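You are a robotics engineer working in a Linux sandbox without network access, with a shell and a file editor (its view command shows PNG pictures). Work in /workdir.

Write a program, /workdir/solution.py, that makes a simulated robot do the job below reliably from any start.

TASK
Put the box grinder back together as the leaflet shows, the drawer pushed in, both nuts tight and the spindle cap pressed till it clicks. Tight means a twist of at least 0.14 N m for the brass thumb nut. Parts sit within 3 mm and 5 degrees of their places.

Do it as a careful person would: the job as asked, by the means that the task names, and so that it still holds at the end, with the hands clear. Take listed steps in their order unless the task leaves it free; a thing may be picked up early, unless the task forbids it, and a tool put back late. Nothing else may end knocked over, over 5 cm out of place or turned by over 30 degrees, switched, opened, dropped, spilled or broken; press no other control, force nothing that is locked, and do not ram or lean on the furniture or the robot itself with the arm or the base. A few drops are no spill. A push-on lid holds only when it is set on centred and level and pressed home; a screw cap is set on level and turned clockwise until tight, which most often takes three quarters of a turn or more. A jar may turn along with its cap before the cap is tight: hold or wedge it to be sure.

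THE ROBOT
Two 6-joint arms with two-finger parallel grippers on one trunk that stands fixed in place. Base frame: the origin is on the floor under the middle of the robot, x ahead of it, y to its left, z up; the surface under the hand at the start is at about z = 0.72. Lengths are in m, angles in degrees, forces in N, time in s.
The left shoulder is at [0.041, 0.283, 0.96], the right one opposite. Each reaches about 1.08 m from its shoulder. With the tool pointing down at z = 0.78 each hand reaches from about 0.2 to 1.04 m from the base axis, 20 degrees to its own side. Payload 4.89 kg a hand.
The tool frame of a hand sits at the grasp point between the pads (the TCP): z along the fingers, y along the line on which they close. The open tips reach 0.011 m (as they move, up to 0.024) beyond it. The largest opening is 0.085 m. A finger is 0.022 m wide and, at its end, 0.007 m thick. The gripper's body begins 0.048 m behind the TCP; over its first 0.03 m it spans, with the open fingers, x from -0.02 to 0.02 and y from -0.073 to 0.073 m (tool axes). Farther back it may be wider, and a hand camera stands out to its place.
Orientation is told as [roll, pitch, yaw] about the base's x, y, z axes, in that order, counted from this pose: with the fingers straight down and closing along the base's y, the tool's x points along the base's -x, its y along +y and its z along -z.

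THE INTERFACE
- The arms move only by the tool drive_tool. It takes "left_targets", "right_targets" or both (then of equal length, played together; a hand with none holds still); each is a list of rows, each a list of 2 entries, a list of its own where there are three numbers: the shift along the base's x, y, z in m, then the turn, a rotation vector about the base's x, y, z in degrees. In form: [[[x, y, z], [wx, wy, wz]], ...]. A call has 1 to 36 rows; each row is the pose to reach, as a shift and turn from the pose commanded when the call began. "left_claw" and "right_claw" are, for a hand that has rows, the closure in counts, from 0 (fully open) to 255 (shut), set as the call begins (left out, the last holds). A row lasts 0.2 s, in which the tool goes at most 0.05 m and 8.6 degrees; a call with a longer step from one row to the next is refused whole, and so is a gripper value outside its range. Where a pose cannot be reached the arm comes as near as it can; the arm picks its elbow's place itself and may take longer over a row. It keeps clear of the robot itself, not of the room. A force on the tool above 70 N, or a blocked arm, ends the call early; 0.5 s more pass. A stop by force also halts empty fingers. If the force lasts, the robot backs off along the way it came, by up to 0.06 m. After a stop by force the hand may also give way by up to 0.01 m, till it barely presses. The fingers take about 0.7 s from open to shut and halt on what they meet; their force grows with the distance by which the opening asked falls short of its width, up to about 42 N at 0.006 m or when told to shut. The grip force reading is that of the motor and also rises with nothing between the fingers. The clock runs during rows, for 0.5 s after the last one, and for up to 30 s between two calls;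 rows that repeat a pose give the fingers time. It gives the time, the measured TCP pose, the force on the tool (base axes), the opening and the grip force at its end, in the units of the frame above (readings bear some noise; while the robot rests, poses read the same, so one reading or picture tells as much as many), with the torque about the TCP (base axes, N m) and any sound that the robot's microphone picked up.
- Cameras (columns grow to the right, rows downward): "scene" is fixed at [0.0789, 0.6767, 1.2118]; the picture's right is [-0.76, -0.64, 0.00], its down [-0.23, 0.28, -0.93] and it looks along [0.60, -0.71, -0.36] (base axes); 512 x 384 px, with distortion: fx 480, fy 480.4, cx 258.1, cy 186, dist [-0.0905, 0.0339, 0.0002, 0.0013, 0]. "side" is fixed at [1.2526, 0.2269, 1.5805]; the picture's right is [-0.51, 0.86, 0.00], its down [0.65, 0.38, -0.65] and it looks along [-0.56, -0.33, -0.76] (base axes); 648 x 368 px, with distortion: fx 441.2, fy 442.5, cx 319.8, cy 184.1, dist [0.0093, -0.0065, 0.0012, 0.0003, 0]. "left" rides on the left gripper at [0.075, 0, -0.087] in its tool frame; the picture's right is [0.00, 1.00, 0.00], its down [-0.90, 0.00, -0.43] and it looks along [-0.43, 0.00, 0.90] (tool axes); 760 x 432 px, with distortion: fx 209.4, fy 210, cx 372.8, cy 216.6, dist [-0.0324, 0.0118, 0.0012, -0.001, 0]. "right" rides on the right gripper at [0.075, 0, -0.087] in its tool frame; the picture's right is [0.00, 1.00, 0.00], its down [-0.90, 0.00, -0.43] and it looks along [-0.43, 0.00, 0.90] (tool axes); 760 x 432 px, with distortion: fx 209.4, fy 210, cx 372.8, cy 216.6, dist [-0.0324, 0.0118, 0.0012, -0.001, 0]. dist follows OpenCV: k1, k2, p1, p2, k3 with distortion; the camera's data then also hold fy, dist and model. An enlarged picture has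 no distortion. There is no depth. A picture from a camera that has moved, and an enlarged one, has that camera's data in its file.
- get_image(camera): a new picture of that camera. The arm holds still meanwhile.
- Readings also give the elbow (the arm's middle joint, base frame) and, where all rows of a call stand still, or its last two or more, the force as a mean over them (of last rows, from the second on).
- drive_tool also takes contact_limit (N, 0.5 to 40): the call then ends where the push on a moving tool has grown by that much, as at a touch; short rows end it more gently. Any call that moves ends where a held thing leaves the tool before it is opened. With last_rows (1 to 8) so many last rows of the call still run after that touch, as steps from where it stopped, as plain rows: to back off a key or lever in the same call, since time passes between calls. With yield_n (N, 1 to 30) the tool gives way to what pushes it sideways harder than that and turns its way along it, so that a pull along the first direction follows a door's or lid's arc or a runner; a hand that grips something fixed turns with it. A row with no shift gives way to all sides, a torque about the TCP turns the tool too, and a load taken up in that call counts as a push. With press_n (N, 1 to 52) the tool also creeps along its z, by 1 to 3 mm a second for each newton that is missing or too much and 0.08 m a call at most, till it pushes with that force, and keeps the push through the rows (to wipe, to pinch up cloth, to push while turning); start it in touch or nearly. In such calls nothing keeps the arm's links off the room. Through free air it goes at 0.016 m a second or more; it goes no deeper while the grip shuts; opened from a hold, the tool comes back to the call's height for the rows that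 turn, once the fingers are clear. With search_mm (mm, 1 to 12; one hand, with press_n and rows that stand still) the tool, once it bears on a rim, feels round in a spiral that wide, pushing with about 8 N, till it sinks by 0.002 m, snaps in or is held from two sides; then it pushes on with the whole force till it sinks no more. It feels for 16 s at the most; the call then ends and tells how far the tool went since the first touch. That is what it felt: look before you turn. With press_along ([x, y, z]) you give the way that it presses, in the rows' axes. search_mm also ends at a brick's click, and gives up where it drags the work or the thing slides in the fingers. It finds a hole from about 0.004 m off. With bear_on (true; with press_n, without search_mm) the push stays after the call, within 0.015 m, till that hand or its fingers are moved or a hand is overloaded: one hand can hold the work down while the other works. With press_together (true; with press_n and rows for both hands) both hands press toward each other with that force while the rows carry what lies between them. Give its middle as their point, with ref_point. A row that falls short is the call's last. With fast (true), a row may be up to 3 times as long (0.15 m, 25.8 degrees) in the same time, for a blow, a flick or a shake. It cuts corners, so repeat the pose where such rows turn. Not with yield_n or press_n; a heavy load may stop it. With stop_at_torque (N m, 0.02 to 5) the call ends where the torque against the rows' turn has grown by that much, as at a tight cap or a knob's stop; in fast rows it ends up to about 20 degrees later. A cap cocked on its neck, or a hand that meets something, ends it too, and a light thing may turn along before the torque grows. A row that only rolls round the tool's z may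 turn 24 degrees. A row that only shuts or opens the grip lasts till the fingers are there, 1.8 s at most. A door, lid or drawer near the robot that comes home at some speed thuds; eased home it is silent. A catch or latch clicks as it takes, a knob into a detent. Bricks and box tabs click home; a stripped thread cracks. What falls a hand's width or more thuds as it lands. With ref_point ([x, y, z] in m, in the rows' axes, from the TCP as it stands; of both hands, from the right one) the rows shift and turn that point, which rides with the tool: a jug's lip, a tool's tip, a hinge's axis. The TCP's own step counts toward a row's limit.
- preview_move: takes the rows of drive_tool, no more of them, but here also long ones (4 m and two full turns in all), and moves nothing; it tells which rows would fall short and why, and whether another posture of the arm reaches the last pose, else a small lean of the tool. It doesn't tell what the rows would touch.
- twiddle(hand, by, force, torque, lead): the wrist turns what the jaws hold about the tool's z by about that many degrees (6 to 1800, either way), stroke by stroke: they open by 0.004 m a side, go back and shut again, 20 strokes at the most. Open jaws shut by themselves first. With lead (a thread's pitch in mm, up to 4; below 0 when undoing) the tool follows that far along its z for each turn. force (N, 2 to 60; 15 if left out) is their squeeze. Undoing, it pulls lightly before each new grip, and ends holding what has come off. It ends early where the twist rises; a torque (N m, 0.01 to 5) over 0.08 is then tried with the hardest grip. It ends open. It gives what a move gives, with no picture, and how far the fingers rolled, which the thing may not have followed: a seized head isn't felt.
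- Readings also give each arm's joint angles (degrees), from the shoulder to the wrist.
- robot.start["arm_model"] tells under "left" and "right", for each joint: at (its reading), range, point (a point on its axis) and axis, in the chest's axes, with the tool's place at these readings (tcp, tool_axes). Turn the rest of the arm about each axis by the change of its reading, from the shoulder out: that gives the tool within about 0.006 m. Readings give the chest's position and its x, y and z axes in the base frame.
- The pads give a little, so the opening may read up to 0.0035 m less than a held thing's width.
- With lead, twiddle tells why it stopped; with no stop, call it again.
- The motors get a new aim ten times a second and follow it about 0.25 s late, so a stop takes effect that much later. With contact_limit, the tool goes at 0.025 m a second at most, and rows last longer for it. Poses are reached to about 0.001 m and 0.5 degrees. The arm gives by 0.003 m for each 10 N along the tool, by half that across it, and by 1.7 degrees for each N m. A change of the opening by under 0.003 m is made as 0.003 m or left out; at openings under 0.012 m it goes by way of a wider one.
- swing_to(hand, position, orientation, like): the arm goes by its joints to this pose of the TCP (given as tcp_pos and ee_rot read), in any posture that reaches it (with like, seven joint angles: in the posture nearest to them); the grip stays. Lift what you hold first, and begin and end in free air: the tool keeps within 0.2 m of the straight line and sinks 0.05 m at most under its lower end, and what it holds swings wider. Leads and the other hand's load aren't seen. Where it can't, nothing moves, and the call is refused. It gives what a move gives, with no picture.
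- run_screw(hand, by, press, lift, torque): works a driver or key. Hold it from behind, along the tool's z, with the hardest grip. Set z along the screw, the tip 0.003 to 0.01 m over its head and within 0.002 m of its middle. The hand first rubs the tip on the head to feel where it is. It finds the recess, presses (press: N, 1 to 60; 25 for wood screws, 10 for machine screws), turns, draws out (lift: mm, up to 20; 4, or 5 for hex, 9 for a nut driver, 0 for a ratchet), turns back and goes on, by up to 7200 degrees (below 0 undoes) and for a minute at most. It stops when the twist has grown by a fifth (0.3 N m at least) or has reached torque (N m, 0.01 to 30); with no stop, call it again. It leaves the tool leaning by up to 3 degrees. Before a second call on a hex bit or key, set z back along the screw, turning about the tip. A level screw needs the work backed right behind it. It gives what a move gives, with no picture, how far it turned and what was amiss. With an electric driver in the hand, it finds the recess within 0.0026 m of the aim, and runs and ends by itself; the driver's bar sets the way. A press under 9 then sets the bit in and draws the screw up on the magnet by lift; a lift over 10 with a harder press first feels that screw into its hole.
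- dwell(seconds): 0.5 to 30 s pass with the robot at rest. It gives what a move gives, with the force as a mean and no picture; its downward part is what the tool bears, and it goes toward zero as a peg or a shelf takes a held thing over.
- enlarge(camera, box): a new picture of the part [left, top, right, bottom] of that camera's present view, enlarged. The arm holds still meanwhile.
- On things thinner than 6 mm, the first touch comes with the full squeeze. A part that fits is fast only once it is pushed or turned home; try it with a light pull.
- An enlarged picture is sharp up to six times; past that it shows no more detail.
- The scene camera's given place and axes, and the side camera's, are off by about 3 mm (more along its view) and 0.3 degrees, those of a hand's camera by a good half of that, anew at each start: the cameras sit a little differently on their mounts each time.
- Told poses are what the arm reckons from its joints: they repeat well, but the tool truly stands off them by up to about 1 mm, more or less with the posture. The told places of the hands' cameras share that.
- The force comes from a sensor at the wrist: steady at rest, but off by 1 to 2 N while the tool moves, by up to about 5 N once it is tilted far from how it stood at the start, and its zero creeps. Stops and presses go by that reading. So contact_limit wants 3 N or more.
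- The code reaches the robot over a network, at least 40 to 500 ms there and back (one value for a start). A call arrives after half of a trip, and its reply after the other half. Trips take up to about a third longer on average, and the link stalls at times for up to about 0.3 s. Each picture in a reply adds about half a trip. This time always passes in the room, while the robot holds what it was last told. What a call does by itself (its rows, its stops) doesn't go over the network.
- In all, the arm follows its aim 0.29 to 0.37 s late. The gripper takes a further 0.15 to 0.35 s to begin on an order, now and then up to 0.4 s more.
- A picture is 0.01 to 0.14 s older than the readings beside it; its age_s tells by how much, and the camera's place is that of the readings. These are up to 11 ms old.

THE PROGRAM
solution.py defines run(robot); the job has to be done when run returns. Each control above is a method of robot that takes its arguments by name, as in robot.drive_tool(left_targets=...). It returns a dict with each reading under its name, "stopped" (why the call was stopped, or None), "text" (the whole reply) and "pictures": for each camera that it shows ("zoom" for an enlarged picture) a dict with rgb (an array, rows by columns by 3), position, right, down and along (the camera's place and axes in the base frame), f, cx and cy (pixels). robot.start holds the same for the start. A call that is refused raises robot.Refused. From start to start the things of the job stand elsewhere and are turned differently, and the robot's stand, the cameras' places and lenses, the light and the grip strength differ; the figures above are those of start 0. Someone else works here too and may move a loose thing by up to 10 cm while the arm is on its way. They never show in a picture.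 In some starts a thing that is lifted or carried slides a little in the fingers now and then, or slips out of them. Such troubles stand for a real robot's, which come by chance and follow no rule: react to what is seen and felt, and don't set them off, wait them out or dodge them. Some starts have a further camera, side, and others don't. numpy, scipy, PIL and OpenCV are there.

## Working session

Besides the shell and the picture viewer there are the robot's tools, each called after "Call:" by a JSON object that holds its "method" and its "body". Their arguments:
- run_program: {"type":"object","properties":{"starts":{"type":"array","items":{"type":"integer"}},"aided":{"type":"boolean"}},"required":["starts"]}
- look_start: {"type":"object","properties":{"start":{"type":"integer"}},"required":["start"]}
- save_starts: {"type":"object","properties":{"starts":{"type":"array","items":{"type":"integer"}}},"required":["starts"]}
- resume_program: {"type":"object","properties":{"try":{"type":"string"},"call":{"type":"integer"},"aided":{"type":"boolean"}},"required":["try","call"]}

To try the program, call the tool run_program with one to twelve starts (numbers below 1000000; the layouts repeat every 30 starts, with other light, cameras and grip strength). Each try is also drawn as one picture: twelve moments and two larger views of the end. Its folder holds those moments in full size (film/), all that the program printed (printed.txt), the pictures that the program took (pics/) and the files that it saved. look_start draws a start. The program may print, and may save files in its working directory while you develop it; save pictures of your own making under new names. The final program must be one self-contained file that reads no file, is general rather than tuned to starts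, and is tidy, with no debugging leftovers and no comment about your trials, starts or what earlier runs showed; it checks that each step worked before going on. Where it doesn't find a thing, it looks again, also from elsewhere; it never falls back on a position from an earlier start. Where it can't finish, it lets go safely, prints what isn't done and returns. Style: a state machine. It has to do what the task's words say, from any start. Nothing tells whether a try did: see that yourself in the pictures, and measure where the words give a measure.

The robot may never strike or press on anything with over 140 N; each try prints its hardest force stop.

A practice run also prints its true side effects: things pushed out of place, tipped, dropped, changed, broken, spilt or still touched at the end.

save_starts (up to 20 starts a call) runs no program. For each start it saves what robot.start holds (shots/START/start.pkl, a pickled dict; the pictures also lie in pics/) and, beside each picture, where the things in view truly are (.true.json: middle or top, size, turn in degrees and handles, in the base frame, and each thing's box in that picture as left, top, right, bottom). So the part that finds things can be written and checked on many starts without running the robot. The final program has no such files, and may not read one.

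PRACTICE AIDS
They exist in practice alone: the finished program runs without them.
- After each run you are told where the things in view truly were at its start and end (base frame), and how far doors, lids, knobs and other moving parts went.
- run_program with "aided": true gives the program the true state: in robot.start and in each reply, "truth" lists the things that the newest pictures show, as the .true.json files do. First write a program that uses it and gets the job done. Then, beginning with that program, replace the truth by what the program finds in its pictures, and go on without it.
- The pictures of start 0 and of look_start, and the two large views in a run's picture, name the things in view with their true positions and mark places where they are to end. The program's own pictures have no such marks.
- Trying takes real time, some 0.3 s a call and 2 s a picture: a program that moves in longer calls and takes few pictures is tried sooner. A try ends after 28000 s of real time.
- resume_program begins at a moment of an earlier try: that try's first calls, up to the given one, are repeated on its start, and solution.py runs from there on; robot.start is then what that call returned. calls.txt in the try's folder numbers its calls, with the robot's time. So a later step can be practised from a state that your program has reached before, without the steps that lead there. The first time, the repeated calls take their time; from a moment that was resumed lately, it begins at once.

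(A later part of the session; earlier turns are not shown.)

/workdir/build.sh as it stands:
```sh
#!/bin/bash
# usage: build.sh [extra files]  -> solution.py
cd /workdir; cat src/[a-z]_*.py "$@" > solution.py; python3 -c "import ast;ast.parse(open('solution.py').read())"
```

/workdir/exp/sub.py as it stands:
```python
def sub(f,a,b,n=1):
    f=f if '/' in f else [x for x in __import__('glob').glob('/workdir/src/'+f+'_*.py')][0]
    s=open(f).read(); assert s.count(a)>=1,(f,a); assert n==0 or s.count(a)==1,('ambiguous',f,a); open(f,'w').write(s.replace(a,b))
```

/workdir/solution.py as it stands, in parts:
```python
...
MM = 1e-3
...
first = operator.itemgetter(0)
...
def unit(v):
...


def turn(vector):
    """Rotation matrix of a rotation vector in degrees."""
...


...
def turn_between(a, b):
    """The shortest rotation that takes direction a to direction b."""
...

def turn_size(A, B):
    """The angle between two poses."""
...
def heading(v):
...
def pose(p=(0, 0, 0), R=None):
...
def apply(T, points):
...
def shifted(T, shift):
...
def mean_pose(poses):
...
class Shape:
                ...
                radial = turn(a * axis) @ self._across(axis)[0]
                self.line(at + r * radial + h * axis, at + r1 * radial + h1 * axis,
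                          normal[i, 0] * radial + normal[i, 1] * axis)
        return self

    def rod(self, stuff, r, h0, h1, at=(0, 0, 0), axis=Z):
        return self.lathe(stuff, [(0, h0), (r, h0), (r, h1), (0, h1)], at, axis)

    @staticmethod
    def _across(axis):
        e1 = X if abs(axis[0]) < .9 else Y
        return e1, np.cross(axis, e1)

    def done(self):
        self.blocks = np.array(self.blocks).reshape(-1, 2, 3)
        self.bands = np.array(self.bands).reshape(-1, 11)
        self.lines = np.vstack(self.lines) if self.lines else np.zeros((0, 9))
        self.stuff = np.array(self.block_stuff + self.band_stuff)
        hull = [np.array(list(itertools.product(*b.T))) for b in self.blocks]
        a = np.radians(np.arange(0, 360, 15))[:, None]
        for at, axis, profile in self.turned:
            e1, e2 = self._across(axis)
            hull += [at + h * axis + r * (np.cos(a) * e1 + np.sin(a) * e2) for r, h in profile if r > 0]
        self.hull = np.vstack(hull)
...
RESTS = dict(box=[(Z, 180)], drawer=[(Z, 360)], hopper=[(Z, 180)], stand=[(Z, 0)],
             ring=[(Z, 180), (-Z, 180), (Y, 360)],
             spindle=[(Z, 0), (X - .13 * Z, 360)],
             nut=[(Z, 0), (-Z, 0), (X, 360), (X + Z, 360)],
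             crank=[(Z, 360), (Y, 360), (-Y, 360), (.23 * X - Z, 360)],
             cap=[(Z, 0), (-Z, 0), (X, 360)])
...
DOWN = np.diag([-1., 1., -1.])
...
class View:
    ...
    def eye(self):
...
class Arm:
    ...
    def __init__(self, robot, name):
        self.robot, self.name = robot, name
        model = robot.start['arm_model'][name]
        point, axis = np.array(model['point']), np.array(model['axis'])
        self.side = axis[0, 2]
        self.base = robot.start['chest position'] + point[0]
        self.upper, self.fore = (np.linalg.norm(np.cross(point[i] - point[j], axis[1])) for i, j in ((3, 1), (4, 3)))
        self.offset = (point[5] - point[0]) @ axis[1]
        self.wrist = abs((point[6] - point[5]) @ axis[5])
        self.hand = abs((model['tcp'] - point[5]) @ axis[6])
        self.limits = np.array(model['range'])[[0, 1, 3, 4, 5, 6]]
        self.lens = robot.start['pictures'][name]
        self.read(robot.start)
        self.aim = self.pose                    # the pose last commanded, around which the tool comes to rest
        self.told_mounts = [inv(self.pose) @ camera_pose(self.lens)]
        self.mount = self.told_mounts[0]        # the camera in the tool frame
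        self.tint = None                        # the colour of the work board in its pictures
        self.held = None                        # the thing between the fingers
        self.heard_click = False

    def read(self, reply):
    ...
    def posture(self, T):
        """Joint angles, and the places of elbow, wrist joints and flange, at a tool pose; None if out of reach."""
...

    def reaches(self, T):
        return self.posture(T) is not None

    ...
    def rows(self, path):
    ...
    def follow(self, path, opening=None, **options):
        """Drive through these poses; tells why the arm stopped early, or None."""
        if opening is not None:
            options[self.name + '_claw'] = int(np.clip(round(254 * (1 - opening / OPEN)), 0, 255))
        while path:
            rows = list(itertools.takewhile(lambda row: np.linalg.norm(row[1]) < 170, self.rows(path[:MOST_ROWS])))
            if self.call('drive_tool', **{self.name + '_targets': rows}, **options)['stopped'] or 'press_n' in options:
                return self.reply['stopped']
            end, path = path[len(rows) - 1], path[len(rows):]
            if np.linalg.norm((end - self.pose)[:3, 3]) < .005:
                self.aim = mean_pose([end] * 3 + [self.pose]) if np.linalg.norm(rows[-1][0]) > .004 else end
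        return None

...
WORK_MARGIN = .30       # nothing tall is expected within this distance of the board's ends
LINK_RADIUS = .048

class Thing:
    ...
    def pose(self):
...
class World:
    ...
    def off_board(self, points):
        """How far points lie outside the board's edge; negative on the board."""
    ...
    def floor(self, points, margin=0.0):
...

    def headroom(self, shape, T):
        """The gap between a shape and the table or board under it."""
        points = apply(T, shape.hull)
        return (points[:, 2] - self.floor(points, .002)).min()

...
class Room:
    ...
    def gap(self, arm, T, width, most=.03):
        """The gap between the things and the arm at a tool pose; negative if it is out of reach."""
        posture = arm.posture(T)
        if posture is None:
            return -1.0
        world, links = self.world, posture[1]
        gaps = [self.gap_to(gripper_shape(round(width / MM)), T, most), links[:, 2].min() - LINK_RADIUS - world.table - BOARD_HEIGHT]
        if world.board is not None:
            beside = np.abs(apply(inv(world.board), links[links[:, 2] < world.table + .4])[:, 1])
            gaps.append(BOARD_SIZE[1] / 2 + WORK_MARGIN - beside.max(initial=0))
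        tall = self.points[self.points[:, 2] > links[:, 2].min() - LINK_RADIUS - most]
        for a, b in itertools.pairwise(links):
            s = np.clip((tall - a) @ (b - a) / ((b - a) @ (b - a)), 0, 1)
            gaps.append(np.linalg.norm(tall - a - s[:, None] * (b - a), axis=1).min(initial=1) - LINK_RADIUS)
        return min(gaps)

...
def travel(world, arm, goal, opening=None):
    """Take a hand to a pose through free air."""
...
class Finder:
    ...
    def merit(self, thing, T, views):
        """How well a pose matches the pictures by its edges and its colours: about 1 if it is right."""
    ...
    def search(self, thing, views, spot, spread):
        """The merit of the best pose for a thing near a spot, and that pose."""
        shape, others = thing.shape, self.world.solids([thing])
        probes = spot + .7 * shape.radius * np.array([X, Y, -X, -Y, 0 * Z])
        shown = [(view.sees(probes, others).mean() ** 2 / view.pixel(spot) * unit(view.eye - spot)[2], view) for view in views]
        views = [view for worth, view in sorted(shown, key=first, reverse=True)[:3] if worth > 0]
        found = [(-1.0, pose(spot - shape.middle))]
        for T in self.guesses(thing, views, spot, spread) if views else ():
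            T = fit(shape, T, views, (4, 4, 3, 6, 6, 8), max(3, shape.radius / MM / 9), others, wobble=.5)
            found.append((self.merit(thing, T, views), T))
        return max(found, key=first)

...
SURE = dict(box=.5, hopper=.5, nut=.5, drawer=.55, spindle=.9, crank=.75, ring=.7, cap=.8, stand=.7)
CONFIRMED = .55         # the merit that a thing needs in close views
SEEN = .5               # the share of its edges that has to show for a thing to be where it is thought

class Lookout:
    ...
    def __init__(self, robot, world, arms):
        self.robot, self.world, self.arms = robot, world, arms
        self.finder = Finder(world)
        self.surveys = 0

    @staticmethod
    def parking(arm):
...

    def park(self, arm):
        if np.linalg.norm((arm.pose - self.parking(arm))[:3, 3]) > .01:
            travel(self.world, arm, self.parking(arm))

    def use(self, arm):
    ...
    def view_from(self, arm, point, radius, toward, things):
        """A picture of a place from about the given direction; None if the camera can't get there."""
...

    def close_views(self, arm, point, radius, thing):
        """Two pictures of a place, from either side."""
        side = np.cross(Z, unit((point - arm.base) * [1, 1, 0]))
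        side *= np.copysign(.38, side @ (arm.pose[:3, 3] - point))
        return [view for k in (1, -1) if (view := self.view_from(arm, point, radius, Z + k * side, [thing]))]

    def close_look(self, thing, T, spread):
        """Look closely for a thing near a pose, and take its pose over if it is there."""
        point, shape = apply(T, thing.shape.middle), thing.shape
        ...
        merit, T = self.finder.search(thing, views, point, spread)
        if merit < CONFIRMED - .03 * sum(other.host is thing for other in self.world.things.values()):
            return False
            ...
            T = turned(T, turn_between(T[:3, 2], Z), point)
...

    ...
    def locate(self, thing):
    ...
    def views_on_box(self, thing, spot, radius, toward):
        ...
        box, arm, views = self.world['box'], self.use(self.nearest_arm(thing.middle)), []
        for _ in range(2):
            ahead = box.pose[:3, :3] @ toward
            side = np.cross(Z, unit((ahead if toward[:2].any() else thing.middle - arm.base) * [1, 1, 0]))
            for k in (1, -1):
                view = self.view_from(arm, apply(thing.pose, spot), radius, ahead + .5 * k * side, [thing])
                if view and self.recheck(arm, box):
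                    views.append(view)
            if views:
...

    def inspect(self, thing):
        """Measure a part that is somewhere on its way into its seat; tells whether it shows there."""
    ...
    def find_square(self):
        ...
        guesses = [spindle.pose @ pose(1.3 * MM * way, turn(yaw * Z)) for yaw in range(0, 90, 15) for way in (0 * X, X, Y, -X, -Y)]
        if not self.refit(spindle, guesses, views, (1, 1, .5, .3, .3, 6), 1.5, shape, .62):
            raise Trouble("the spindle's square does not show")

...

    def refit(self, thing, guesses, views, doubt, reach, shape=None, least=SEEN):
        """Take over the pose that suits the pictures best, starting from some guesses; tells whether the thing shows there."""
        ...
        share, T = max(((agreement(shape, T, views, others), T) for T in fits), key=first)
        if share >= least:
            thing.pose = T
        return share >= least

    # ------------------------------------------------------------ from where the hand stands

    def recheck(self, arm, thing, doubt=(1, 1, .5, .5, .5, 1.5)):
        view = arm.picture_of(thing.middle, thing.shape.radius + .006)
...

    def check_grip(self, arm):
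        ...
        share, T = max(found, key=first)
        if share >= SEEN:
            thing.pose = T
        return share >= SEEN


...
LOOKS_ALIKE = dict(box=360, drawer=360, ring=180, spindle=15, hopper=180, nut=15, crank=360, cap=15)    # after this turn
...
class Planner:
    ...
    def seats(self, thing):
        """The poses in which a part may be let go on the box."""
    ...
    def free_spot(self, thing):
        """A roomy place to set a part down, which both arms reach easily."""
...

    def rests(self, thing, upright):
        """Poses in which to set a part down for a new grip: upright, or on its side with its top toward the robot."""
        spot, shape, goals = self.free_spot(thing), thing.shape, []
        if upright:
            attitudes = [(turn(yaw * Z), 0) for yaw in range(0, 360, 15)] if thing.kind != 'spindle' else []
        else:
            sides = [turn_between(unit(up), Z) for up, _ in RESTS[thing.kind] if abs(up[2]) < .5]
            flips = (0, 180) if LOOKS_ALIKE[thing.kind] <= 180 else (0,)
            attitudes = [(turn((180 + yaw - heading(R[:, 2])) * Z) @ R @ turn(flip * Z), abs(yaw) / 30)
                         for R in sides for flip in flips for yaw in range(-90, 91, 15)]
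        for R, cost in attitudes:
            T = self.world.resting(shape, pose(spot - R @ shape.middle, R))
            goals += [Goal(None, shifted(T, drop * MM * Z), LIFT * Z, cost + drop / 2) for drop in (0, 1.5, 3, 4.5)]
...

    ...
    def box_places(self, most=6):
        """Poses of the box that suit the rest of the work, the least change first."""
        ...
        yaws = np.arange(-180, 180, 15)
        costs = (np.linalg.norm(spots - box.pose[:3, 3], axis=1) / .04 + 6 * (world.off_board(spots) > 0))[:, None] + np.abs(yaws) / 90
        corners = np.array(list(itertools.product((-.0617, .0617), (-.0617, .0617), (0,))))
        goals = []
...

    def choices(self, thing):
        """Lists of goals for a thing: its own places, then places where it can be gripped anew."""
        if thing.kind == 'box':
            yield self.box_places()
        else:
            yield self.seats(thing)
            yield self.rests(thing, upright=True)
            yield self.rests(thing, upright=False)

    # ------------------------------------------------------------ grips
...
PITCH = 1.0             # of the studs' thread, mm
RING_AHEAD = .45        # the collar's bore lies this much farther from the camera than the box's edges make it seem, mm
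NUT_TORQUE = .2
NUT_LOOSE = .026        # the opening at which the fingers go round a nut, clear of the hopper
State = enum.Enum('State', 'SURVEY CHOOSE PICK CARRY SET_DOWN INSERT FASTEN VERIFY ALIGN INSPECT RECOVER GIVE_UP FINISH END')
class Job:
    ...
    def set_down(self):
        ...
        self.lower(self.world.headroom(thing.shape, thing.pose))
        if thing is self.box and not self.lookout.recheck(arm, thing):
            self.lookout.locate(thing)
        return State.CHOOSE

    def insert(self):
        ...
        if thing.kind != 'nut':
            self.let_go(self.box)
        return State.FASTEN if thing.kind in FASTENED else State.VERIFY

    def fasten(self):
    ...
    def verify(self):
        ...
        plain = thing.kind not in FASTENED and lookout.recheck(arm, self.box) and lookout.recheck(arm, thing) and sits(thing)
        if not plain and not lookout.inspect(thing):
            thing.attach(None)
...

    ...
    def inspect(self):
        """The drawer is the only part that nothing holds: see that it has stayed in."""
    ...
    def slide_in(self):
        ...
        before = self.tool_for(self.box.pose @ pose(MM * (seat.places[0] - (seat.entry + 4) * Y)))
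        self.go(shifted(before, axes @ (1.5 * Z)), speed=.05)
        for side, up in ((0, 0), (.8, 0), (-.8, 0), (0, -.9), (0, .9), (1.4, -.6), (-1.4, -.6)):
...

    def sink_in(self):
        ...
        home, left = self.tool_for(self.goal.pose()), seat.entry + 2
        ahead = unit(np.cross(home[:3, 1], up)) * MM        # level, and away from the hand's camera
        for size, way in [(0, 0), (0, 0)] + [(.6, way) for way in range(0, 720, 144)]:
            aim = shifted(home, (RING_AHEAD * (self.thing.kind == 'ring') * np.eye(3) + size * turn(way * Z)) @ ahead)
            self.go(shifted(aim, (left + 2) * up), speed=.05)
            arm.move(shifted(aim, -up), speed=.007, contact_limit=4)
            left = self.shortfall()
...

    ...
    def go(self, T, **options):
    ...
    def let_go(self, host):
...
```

```bash
cd /workdir && cat > v/e1.py <<'EOF'
exec(open('exp/sub.py').read())
# the other arm as an obstacle
sub('d', '''        self.lens = robot.start['pictures'][name]
''', '''        self.parking = pose((.42, -.4 * self.side, 1.05), DOWN)
        self.neighbour = self.bones(self.parking) * [1, -1, 1]      # the other arm, which is parked while this one works
        self.lens = robot.start['pictures'][name]
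''')
sub('d', '''    def reaches(self, T):''', '''    def bones(self, T):
        """Points along the whole arm at a tool pose."""
        joints = np.vstack([self.base, self.posture(T)[1], T[:3, 3]])
        return np.linspace(joints[:-1], joints[1:], 8).reshape(-1, 3)

    def reaches(self, T):''')
sub('e', '''        if world.board is not None:
            beside =''', '''        gaps.append(np.linalg.norm(arm.bones(T)[:, None] - arm.neighbour, axis=2).min() - 2 * HAND_RADIUS)
        if world.board is not None:
            beside =''')
sub('e', '''LINK_RADIUS = .048''', '''LINK_RADIUS, HAND_RADIUS = .048, .09''')
sub('g', '''    @staticmethod
    def parking(arm):
        return pose((.5, -.4 * arm.side, 1.05), DOWN)

    def park(self, arm):
        if np.linalg.norm((arm.pose - self.parking(arm))[:3, 3]) > .01:
            travel(self.world, arm, self.parking(arm))
''', '''    def park(self, arm):
        if np.linalg.norm((arm.pose - arm.parking)[:3, 3]) > .01:
            travel(self.world, arm, arm.parking)
''')
# falling short
sub('d', '''            if np.linalg.norm((end - self.pose)[:3, 3]) < .005:
                self.aim = mean_pose([end] * 3 + [self.pose]) if np.linalg.norm(rows[-1][0]) > .004 else end
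''', '''            if np.linalg.norm((end - self.pose)[:3, 3]) > .007 or turn_size(end, self.pose) > 4:
                return 'it does not get there'
            self.aim = mean_pose([end] * 3 + [self.pose]) if np.linalg.norm(rows[-1][0]) > .004 else end
''')
# views
sub('g', '''        self.surveys = 0
''', '''        self.surveys = 0
        self.visits = collections.Counter()
''')
sub('g', '''    def close_views(self, arm, point, radius, thing):
        """Two pictures of a place, from either side."""
        side = np.cross(Z, unit((point - arm.base) * [1, 1, 0]))
        side *= np.copysign(.38, side @ (arm.pose[:3, 3] - point))
        return [view for k in (1, -1) if (view := self.view_from(arm, point, radius, Z + k * side, [thing]))]
''', '''    def either_side(self, arm, point, ahead, thing):
        """Two level directions about square to this one, the hand's side first. They differ from one look at a thing to the next."""
        side = turn((90, 55, 125)[self.visits[thing] % 3] * Z) @ unit(ahead * [1, 1, 0])
        self.visits[thing] += 1
        return np.copysign(1, side @ (arm.pose[:3, 3] - point)) * np.array([side, -side])

    def close_views(self, arm, point, radius, thing):
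        """Two pictures of a place, from either side."""
        sides = self.either_side(arm, point, point - arm.base, thing)
        return [view for side in sides if (view := self.view_from(arm, point, radius, Z + .38 * side, [thing]))]
''')
sub('g', '''        for _ in range(2):
            ahead = box.pose[:3, :3] @ toward
            side = np.cross(Z, unit((ahead if toward[:2].any() else thing.middle - arm.base) * [1, 1, 0]))
            for k in (1, -1):
                view = self.view_from(arm, apply(thing.pose, spot), radius, ahead + .5 * k * side, [thing])
                if view and self.recheck(arm, box):
''', '''        on_axis = [self.world['spindle'], self.world['cap']]
        for _ in range(2):
            point, ahead = apply(thing.pose, spot), box.pose[:3, :3] @ toward
            for side in self.either_side(arm, point, ahead if toward[:2].any() else point - arm.base, thing):
                view = self.view_from(arm, point, radius, ahead + .5 * side, [thing] + on_axis)
                if view and self.recheck(arm, box):
''')
sub('g', '''doubt=(1, 1, .5, .5, .5, 1.5)''', '''doubt=(1, 1, .5, .25, .25, 1.5)''')
sub('g', '''CONFIRMED = .55         # the merit that a thing needs in close views
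''', '''CONFIRMED = collections.defaultdict(lambda: .55, cap=.33)     # the merit that a thing needs in close views
''')
sub('g', '''merit < CONFIRMED - .03''', '''merit < CONFIRMED[thing.kind] - .03''')
sub('g', '''1.5, shape, .62):''', '''1.5, shape):''')
sub('g', '''reach, shape=None, least=SEEN):''', '''reach, shape=None):''')
sub('g', '''        if share >= least:
            thing.pose = T
        return share >= least
''', '''        if share >= SEEN:
            thing.pose = T
        return share >= SEEN
''')
# merit of poses that hover or sink
sub('f', '''            found.append((self.merit(thing, T, views), T))
''', '''            adrift = max(self.world.headroom(shape, T, .003), -self.world.headroom(shape, T, -.003))
            found.append((self.merit(thing, T, views) - .05 * np.clip(adrift / MM - 1.5, 0, 3), T))
''')
sub('e', '''    def headroom(self, shape, T):''', '''    def headroom(self, shape, T, margin=.002):''')
sub('e', '''self.floor(points, .002)).min()''', '''self.floor(points, margin)).min()''')
# planner
sub('h', '''        costs = (np.linalg.norm(spots - box.pose[:3, 3], axis=1) / .04 + 6 * (world.off_board(spots) > 0))[:, None] + np.abs(yaws) / 90
''', '''        costs = np.linalg.norm(spots - box.pose[:3, 3], axis=1) / .04 + np.maximum(np.abs(spots[:, 1]) - .15, 0) / .01
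        costs = (costs + 6 * (world.off_board(spots) > 0))[:, None] + np.abs(yaws) / 90
''')
sub('h', '''    def rests(self, thing, upright):
        """Poses in which to set a part down for a new grip: upright, or on its side with its top toward the robot."""
        spot, shape, goals = self.free_spot(thing), thing.shape, []
        if upright:
            attitudes = [(turn(yaw * Z), 0) for yaw in range(0, 360, 15)] if thing.kind != 'spindle' else []
        else:
            sides = [turn_between(unit(up), Z) for up, _ in RESTS[thing.kind] if abs(up[2]) < .5]
            flips = (0, 180) if LOOKS_ALIKE[thing.kind] <= 180 else (0,)
            attitudes = [(turn((180 + yaw - heading(R[:, 2])) * Z) @ R @ turn(flip * Z), abs(yaw) / 30)
                         for R in sides for flip in flips for yaw in range(-90, 91, 15)]
        for R, cost in attitudes:
''', '''    def rests(self, thing, attitudes):
        """Poses in which to set a part down for a new grip, for some attitudes with their costs."""
        spot, shape, goals = self.free_spot(thing), thing.shape, []
        for R, cost in attitudes:
''')
sub('h', '''        """Lists of goals for a thing: its own places, then places where it can be gripped anew."""
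        if thing.kind == 'box':
            yield self.box_places()
        else:
            yield self.seats(thing)
            yield self.rests(thing, upright=True)
            yield self.rests(thing, upright=False)
''', '''        """Lists of goals for a thing, the best first: its own places; then, for a new grip, a roomy spot where it stands upright,
        or lies with its top toward the robot, or lies as it is."""
        if thing.kind == 'box':
            yield self.box_places()
            return
        yield self.seats(thing)
        if thing.kind != 'spindle':
            yield self.rests(thing, [(turn(yaw * Z), 0) for yaw in range(0, 360, 15)])
        sides = [turn_between(unit(up), Z) for up, _ in RESTS[thing.kind] if abs(up[2]) < .5]
        flips = (0, 180) if LOOKS_ALIKE[thing.kind] <= 180 else (0,)
        yield self.rests(thing, [(turn((180 + yaw - heading(R[:, 2])) * Z) @ R @ turn(flip * Z), abs(yaw) / 30)
                                 for R in sides for flip in flips for yaw in range(-90, 91, 15)])
        yield self.rests(thing, [(turn(yaw * Z) @ thing.pose[:3, :3], 0) for yaw in range(0, 360, 30)])
''')
# job
sub('i', '''        if thing is self.box and not self.lookout.recheck(arm, thing):
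            self.lookout.locate(thing)
''', '''        if thing is self.box:
            self.lookout.locate(thing)
''')
sub('i', '''            self.let_go(self.box)
        return State.FASTEN''', '''            self.let_go(self.box)
            thing.placing[2, 3] = max(thing.placing[2, 3], self.goal.placing[2, 3])
        return State.FASTEN''')
sub('i', '''        if not plain and not lookout.inspect(thing):''', '''        if not (plain or lookout.inspect(thing) or lookout.inspect(thing)):''')
sub('i', '''axes @ (1.5 * Z)), speed=.05)''', '''axes @ (1.5 * Z)), contact_limit=4)''')
sub('i', '''        ahead = unit(np.cross(home[:3, 1], up)) * MM        # level, and away from the hand's camera
        for size, way in [(0, 0), (0, 0)] + [(.6, way) for way in range(0, 720, 144)]:
            aim = shifted(home, (RING_AHEAD * (self.thing.kind == 'ring') * np.eye(3) + size * turn(way * Z)) @ ahead)
            self.go(shifted(aim, (left + 2) * up), speed=.05)
''', '''        if self.thing.kind == 'ring':
            home = home @ pose(RING_NUDGE)
        for size, way in [(0, 0)] + [(size, way) for size in (.6, 1.1) for way in range(0, 720, 144)]:
            aim = shifted(home, size * MM * turn((way + 72 * size) * Z) @ X)
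            self.go(shifted(aim, (left + 2) * up), contact_limit=8)
''')
sub('i', '''RING_AHEAD = .45        # the collar's bore lies this much farther from the camera than the box's edges make it seem, mm
''', '''RING_NUDGE = MM * np.array([-.4, .3, 0])      # where the collar's bore lies from where the hand's camera sees it, in the tool frame
''')
EOF
python3 v/e1.py && ./build.sh exp/dev.py exp/t_job.py && python3 -c "import ast;ast.parse(open('solution.py').read())" && cat exp/pl.py && grep -n "## align" runs/028_start71/log.txt | head -1
```

```text
# offline planner test on dumped worlds
import sys,time; runs=sys.argv[1:]; exec(open('/workdir/exp/ov.py').read().split("if __name__")[0])
def PS(T): return f'({T[0,3]*1e3:.0f} {T[1,3]*1e3:.0f} {T[2,3]*1e3:.1f} y{heading(T[:3,0]):.0f} t{angle(T[:3,2],Z):.0f})'
class R: pass
for run in runs:
    L,V=load(run); W=world_of(L); r=R(); r.start=pickle.load(open(f'/workdir/shots/{int(run.split("start")[1])%30}/start.pkl','rb'))
    if run.endswith('55'): W['box'].pose=W['box'].pose@pose(R=turn(180*Z))
    arms=[Arm(r,'left'),Arm(r,'right')]; P=Planner(W,arms); print('==',run,'box',PS(W['box'].pose),'suits',(not P.box_should_move()))
    for name in (['box'] if not (not P.box_should_move()) else [])+['drawer','ring','spindle','hopper','first nut','second nut','crank','cap']:
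        t=W[name]
        for k in range(4):
            t0=time.time()
            try:
                arm,i,T=P.plan_pick(t); h=holds_of(t.kind)[i]; t.pose=T; arm.pose=T@h.tool; arm.width=h.width; tp=angle(arm.pose[:3,2],-Z); t.attach(arm); arm.held=t
                g=P.plan_place(arm)
            except Trouble as e: print('   !!',e); break
            arm.pose=g.pose()@h.tool
            print(f'{name:10s} {PS(T):32s} {arm.name:5s} hold {i:3d} c{h.cost:.1f} lean {angle(h.tool[:3,2],-Z):.0f} tilt {tp:.0f}->{angle(arm.pose[:3,2],-Z):.0f}','seat' if g.host else 'rest',PS(g.placing),f'c{g.cost:.1f} {time.time()-t0:.1f}s')
            t.attach(g.host); arm.held=None
            if name=='drawer' and g.host: t.placing=pose(np.array(SEATS['drawer'].places[0])*MM)
            if g.host or name=='box': t.done=name!='box'; break
            t.pose=W.resting(t.shape,t.pose)
247:[670s c347 v106] ## align cap
```

```bash
cd /workdir
echo "RESUME=('028_start71',347)" > v/res.py && ./build.sh exp/dev.py exp/t_job.py v/res.py
```

```text
(no output)
```

Call:
{"method": "resume_program", "body": {"try": "028_start71", "call": 347, "aided": true}}

```text
start 71: the program ran to its end; ended at 738 s after 28 calls; force stops 0; side effects: none; picture: runs/029_start71/film.png
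truly, at the start (base frame, m): grinder box middle [0.795, 0.03, 0.775], turned -90.0 degrees; grounds drawer middle [0.651, -0.045, 0.749], turned -27.0 degrees; burr ring middle [0.7, 0.227, 0.739], turned 62.0 degrees; burr spindle middle [0.908, -0.126, 0.772], turned -47.0 degrees; grinder hopper middle [0.875, 0.275, 0.751], turned 0.0 degrees; grinder crank middle [0.759, -0.294, 0.741], turned -152.0 degrees; brass thumb nut middle [0.947, -0.346, 0.727], turned -153.0 degrees; brass thumb nut middle [0.685, -0.234, 0.736], turned 38.0 degrees; spindle cap middle [0.853, -0.219, 0.737], turned 38.0 degrees; grey work board middle [0.815, 0.03, 0.73], turned -90.0 degrees
truly, at the end (base frame, m): grinder box middle [0.795, 0.029, 0.775], turned -90.0 degrees; grounds drawer middle [0.773, 0.029, 0.761], turned -90.0 degrees; burr ring middle [0.795, 0.029, 0.807], turned -90.0 degrees; burr spindle middle [0.795, 0.029, 0.832], turned 0.0 degrees; grinder hopper middle [0.795, 0.029, 0.829], turned -45.0 degrees; grinder crank middle [0.796, -0.008, 0.865], turned -90.0 degrees; brass thumb nut middle [0.843, -0.019, 0.818], turned -135.0 degrees; brass thumb nut middle [0.747, 0.077, 0.818], turned 27.0 degrees; spindle cap middle [0.795, 0.029, 0.874], turned 105.0 degrees
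truly, parts that move: sandwich press switch turns from -7 (shut) to 7 (open) degrees: -7 at the start, -7 to -7 on the way, -7 at the end; sandwich press plate turns from 0 (shut) to 100 (open) degrees: -0 at the start, -0 to -0 on the way, -0 at the end; kitchen scale tare button slides from 0 (shut) to 2 (open) mm: -0 at the start, -0 to -0 on the way, -0 at the end
the grinder is together
```

```bash
cd /workdir && cut -c1-180 runs/029_start71/log.txt; ./build.sh exp/dev.py exp/t_job.py
```

```text
[0s c347 v0] ## align cap
[672s c348 v0]       TRUE brass thumb nut [747.  77. 818.] 27.0 0
[673s c351 v2]   refit box True 0.86 d[-0.29 -0.12  0.05] r[ 0.04  0.05 -0.01]
[676s c354 v4]   refit box True 0.88 d[ 0.05 -0.18 -0.06] r[-0.03  0.02  0.27]
[676s c354 v4]   refit crank True 0.93 (0.2 1.2 121.7 y-47.8 t1.7)
[700s c358 v4]       TRUE grinder crank [793.  -8. 865.] -95.0 3
[705s c361 v4] ## choose crank
[705s c361 v4] ## align crank
[709s c364 v6]   refit box True 0.88 d[-1.4   0.58 -0.09] r[ 0.03  0.02 -0.39]
[712s c367 v8]   refit box True 0.93 d[ 0.01  0.   -0.12] r[0.01 0.03 0.38]
[712s c367 v8]   refit crank True 0.9 (-0.1 1.5 121.7 y0.1 t2.9)
[712s c367 v8] ## choose crank
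[712s c367 v8] ## inspect crank
[729s c371 v10]   refit box True 0.81 d[2.12 0.03 0.46] r[-0.02  0.18 -0.12]
[732s c374 v12]   refit box True 0.78 d[0.27 0.06 0.18] r[-0.03  0.15 -0.08]
[732s c374 v12]   refit drawer True 0.87 (-0.3 -22.2 9.3 y0.1 t1.2)
[732s c374 v12] ## finish drawer
[738s c375 v12] real 1333 MB 112
```

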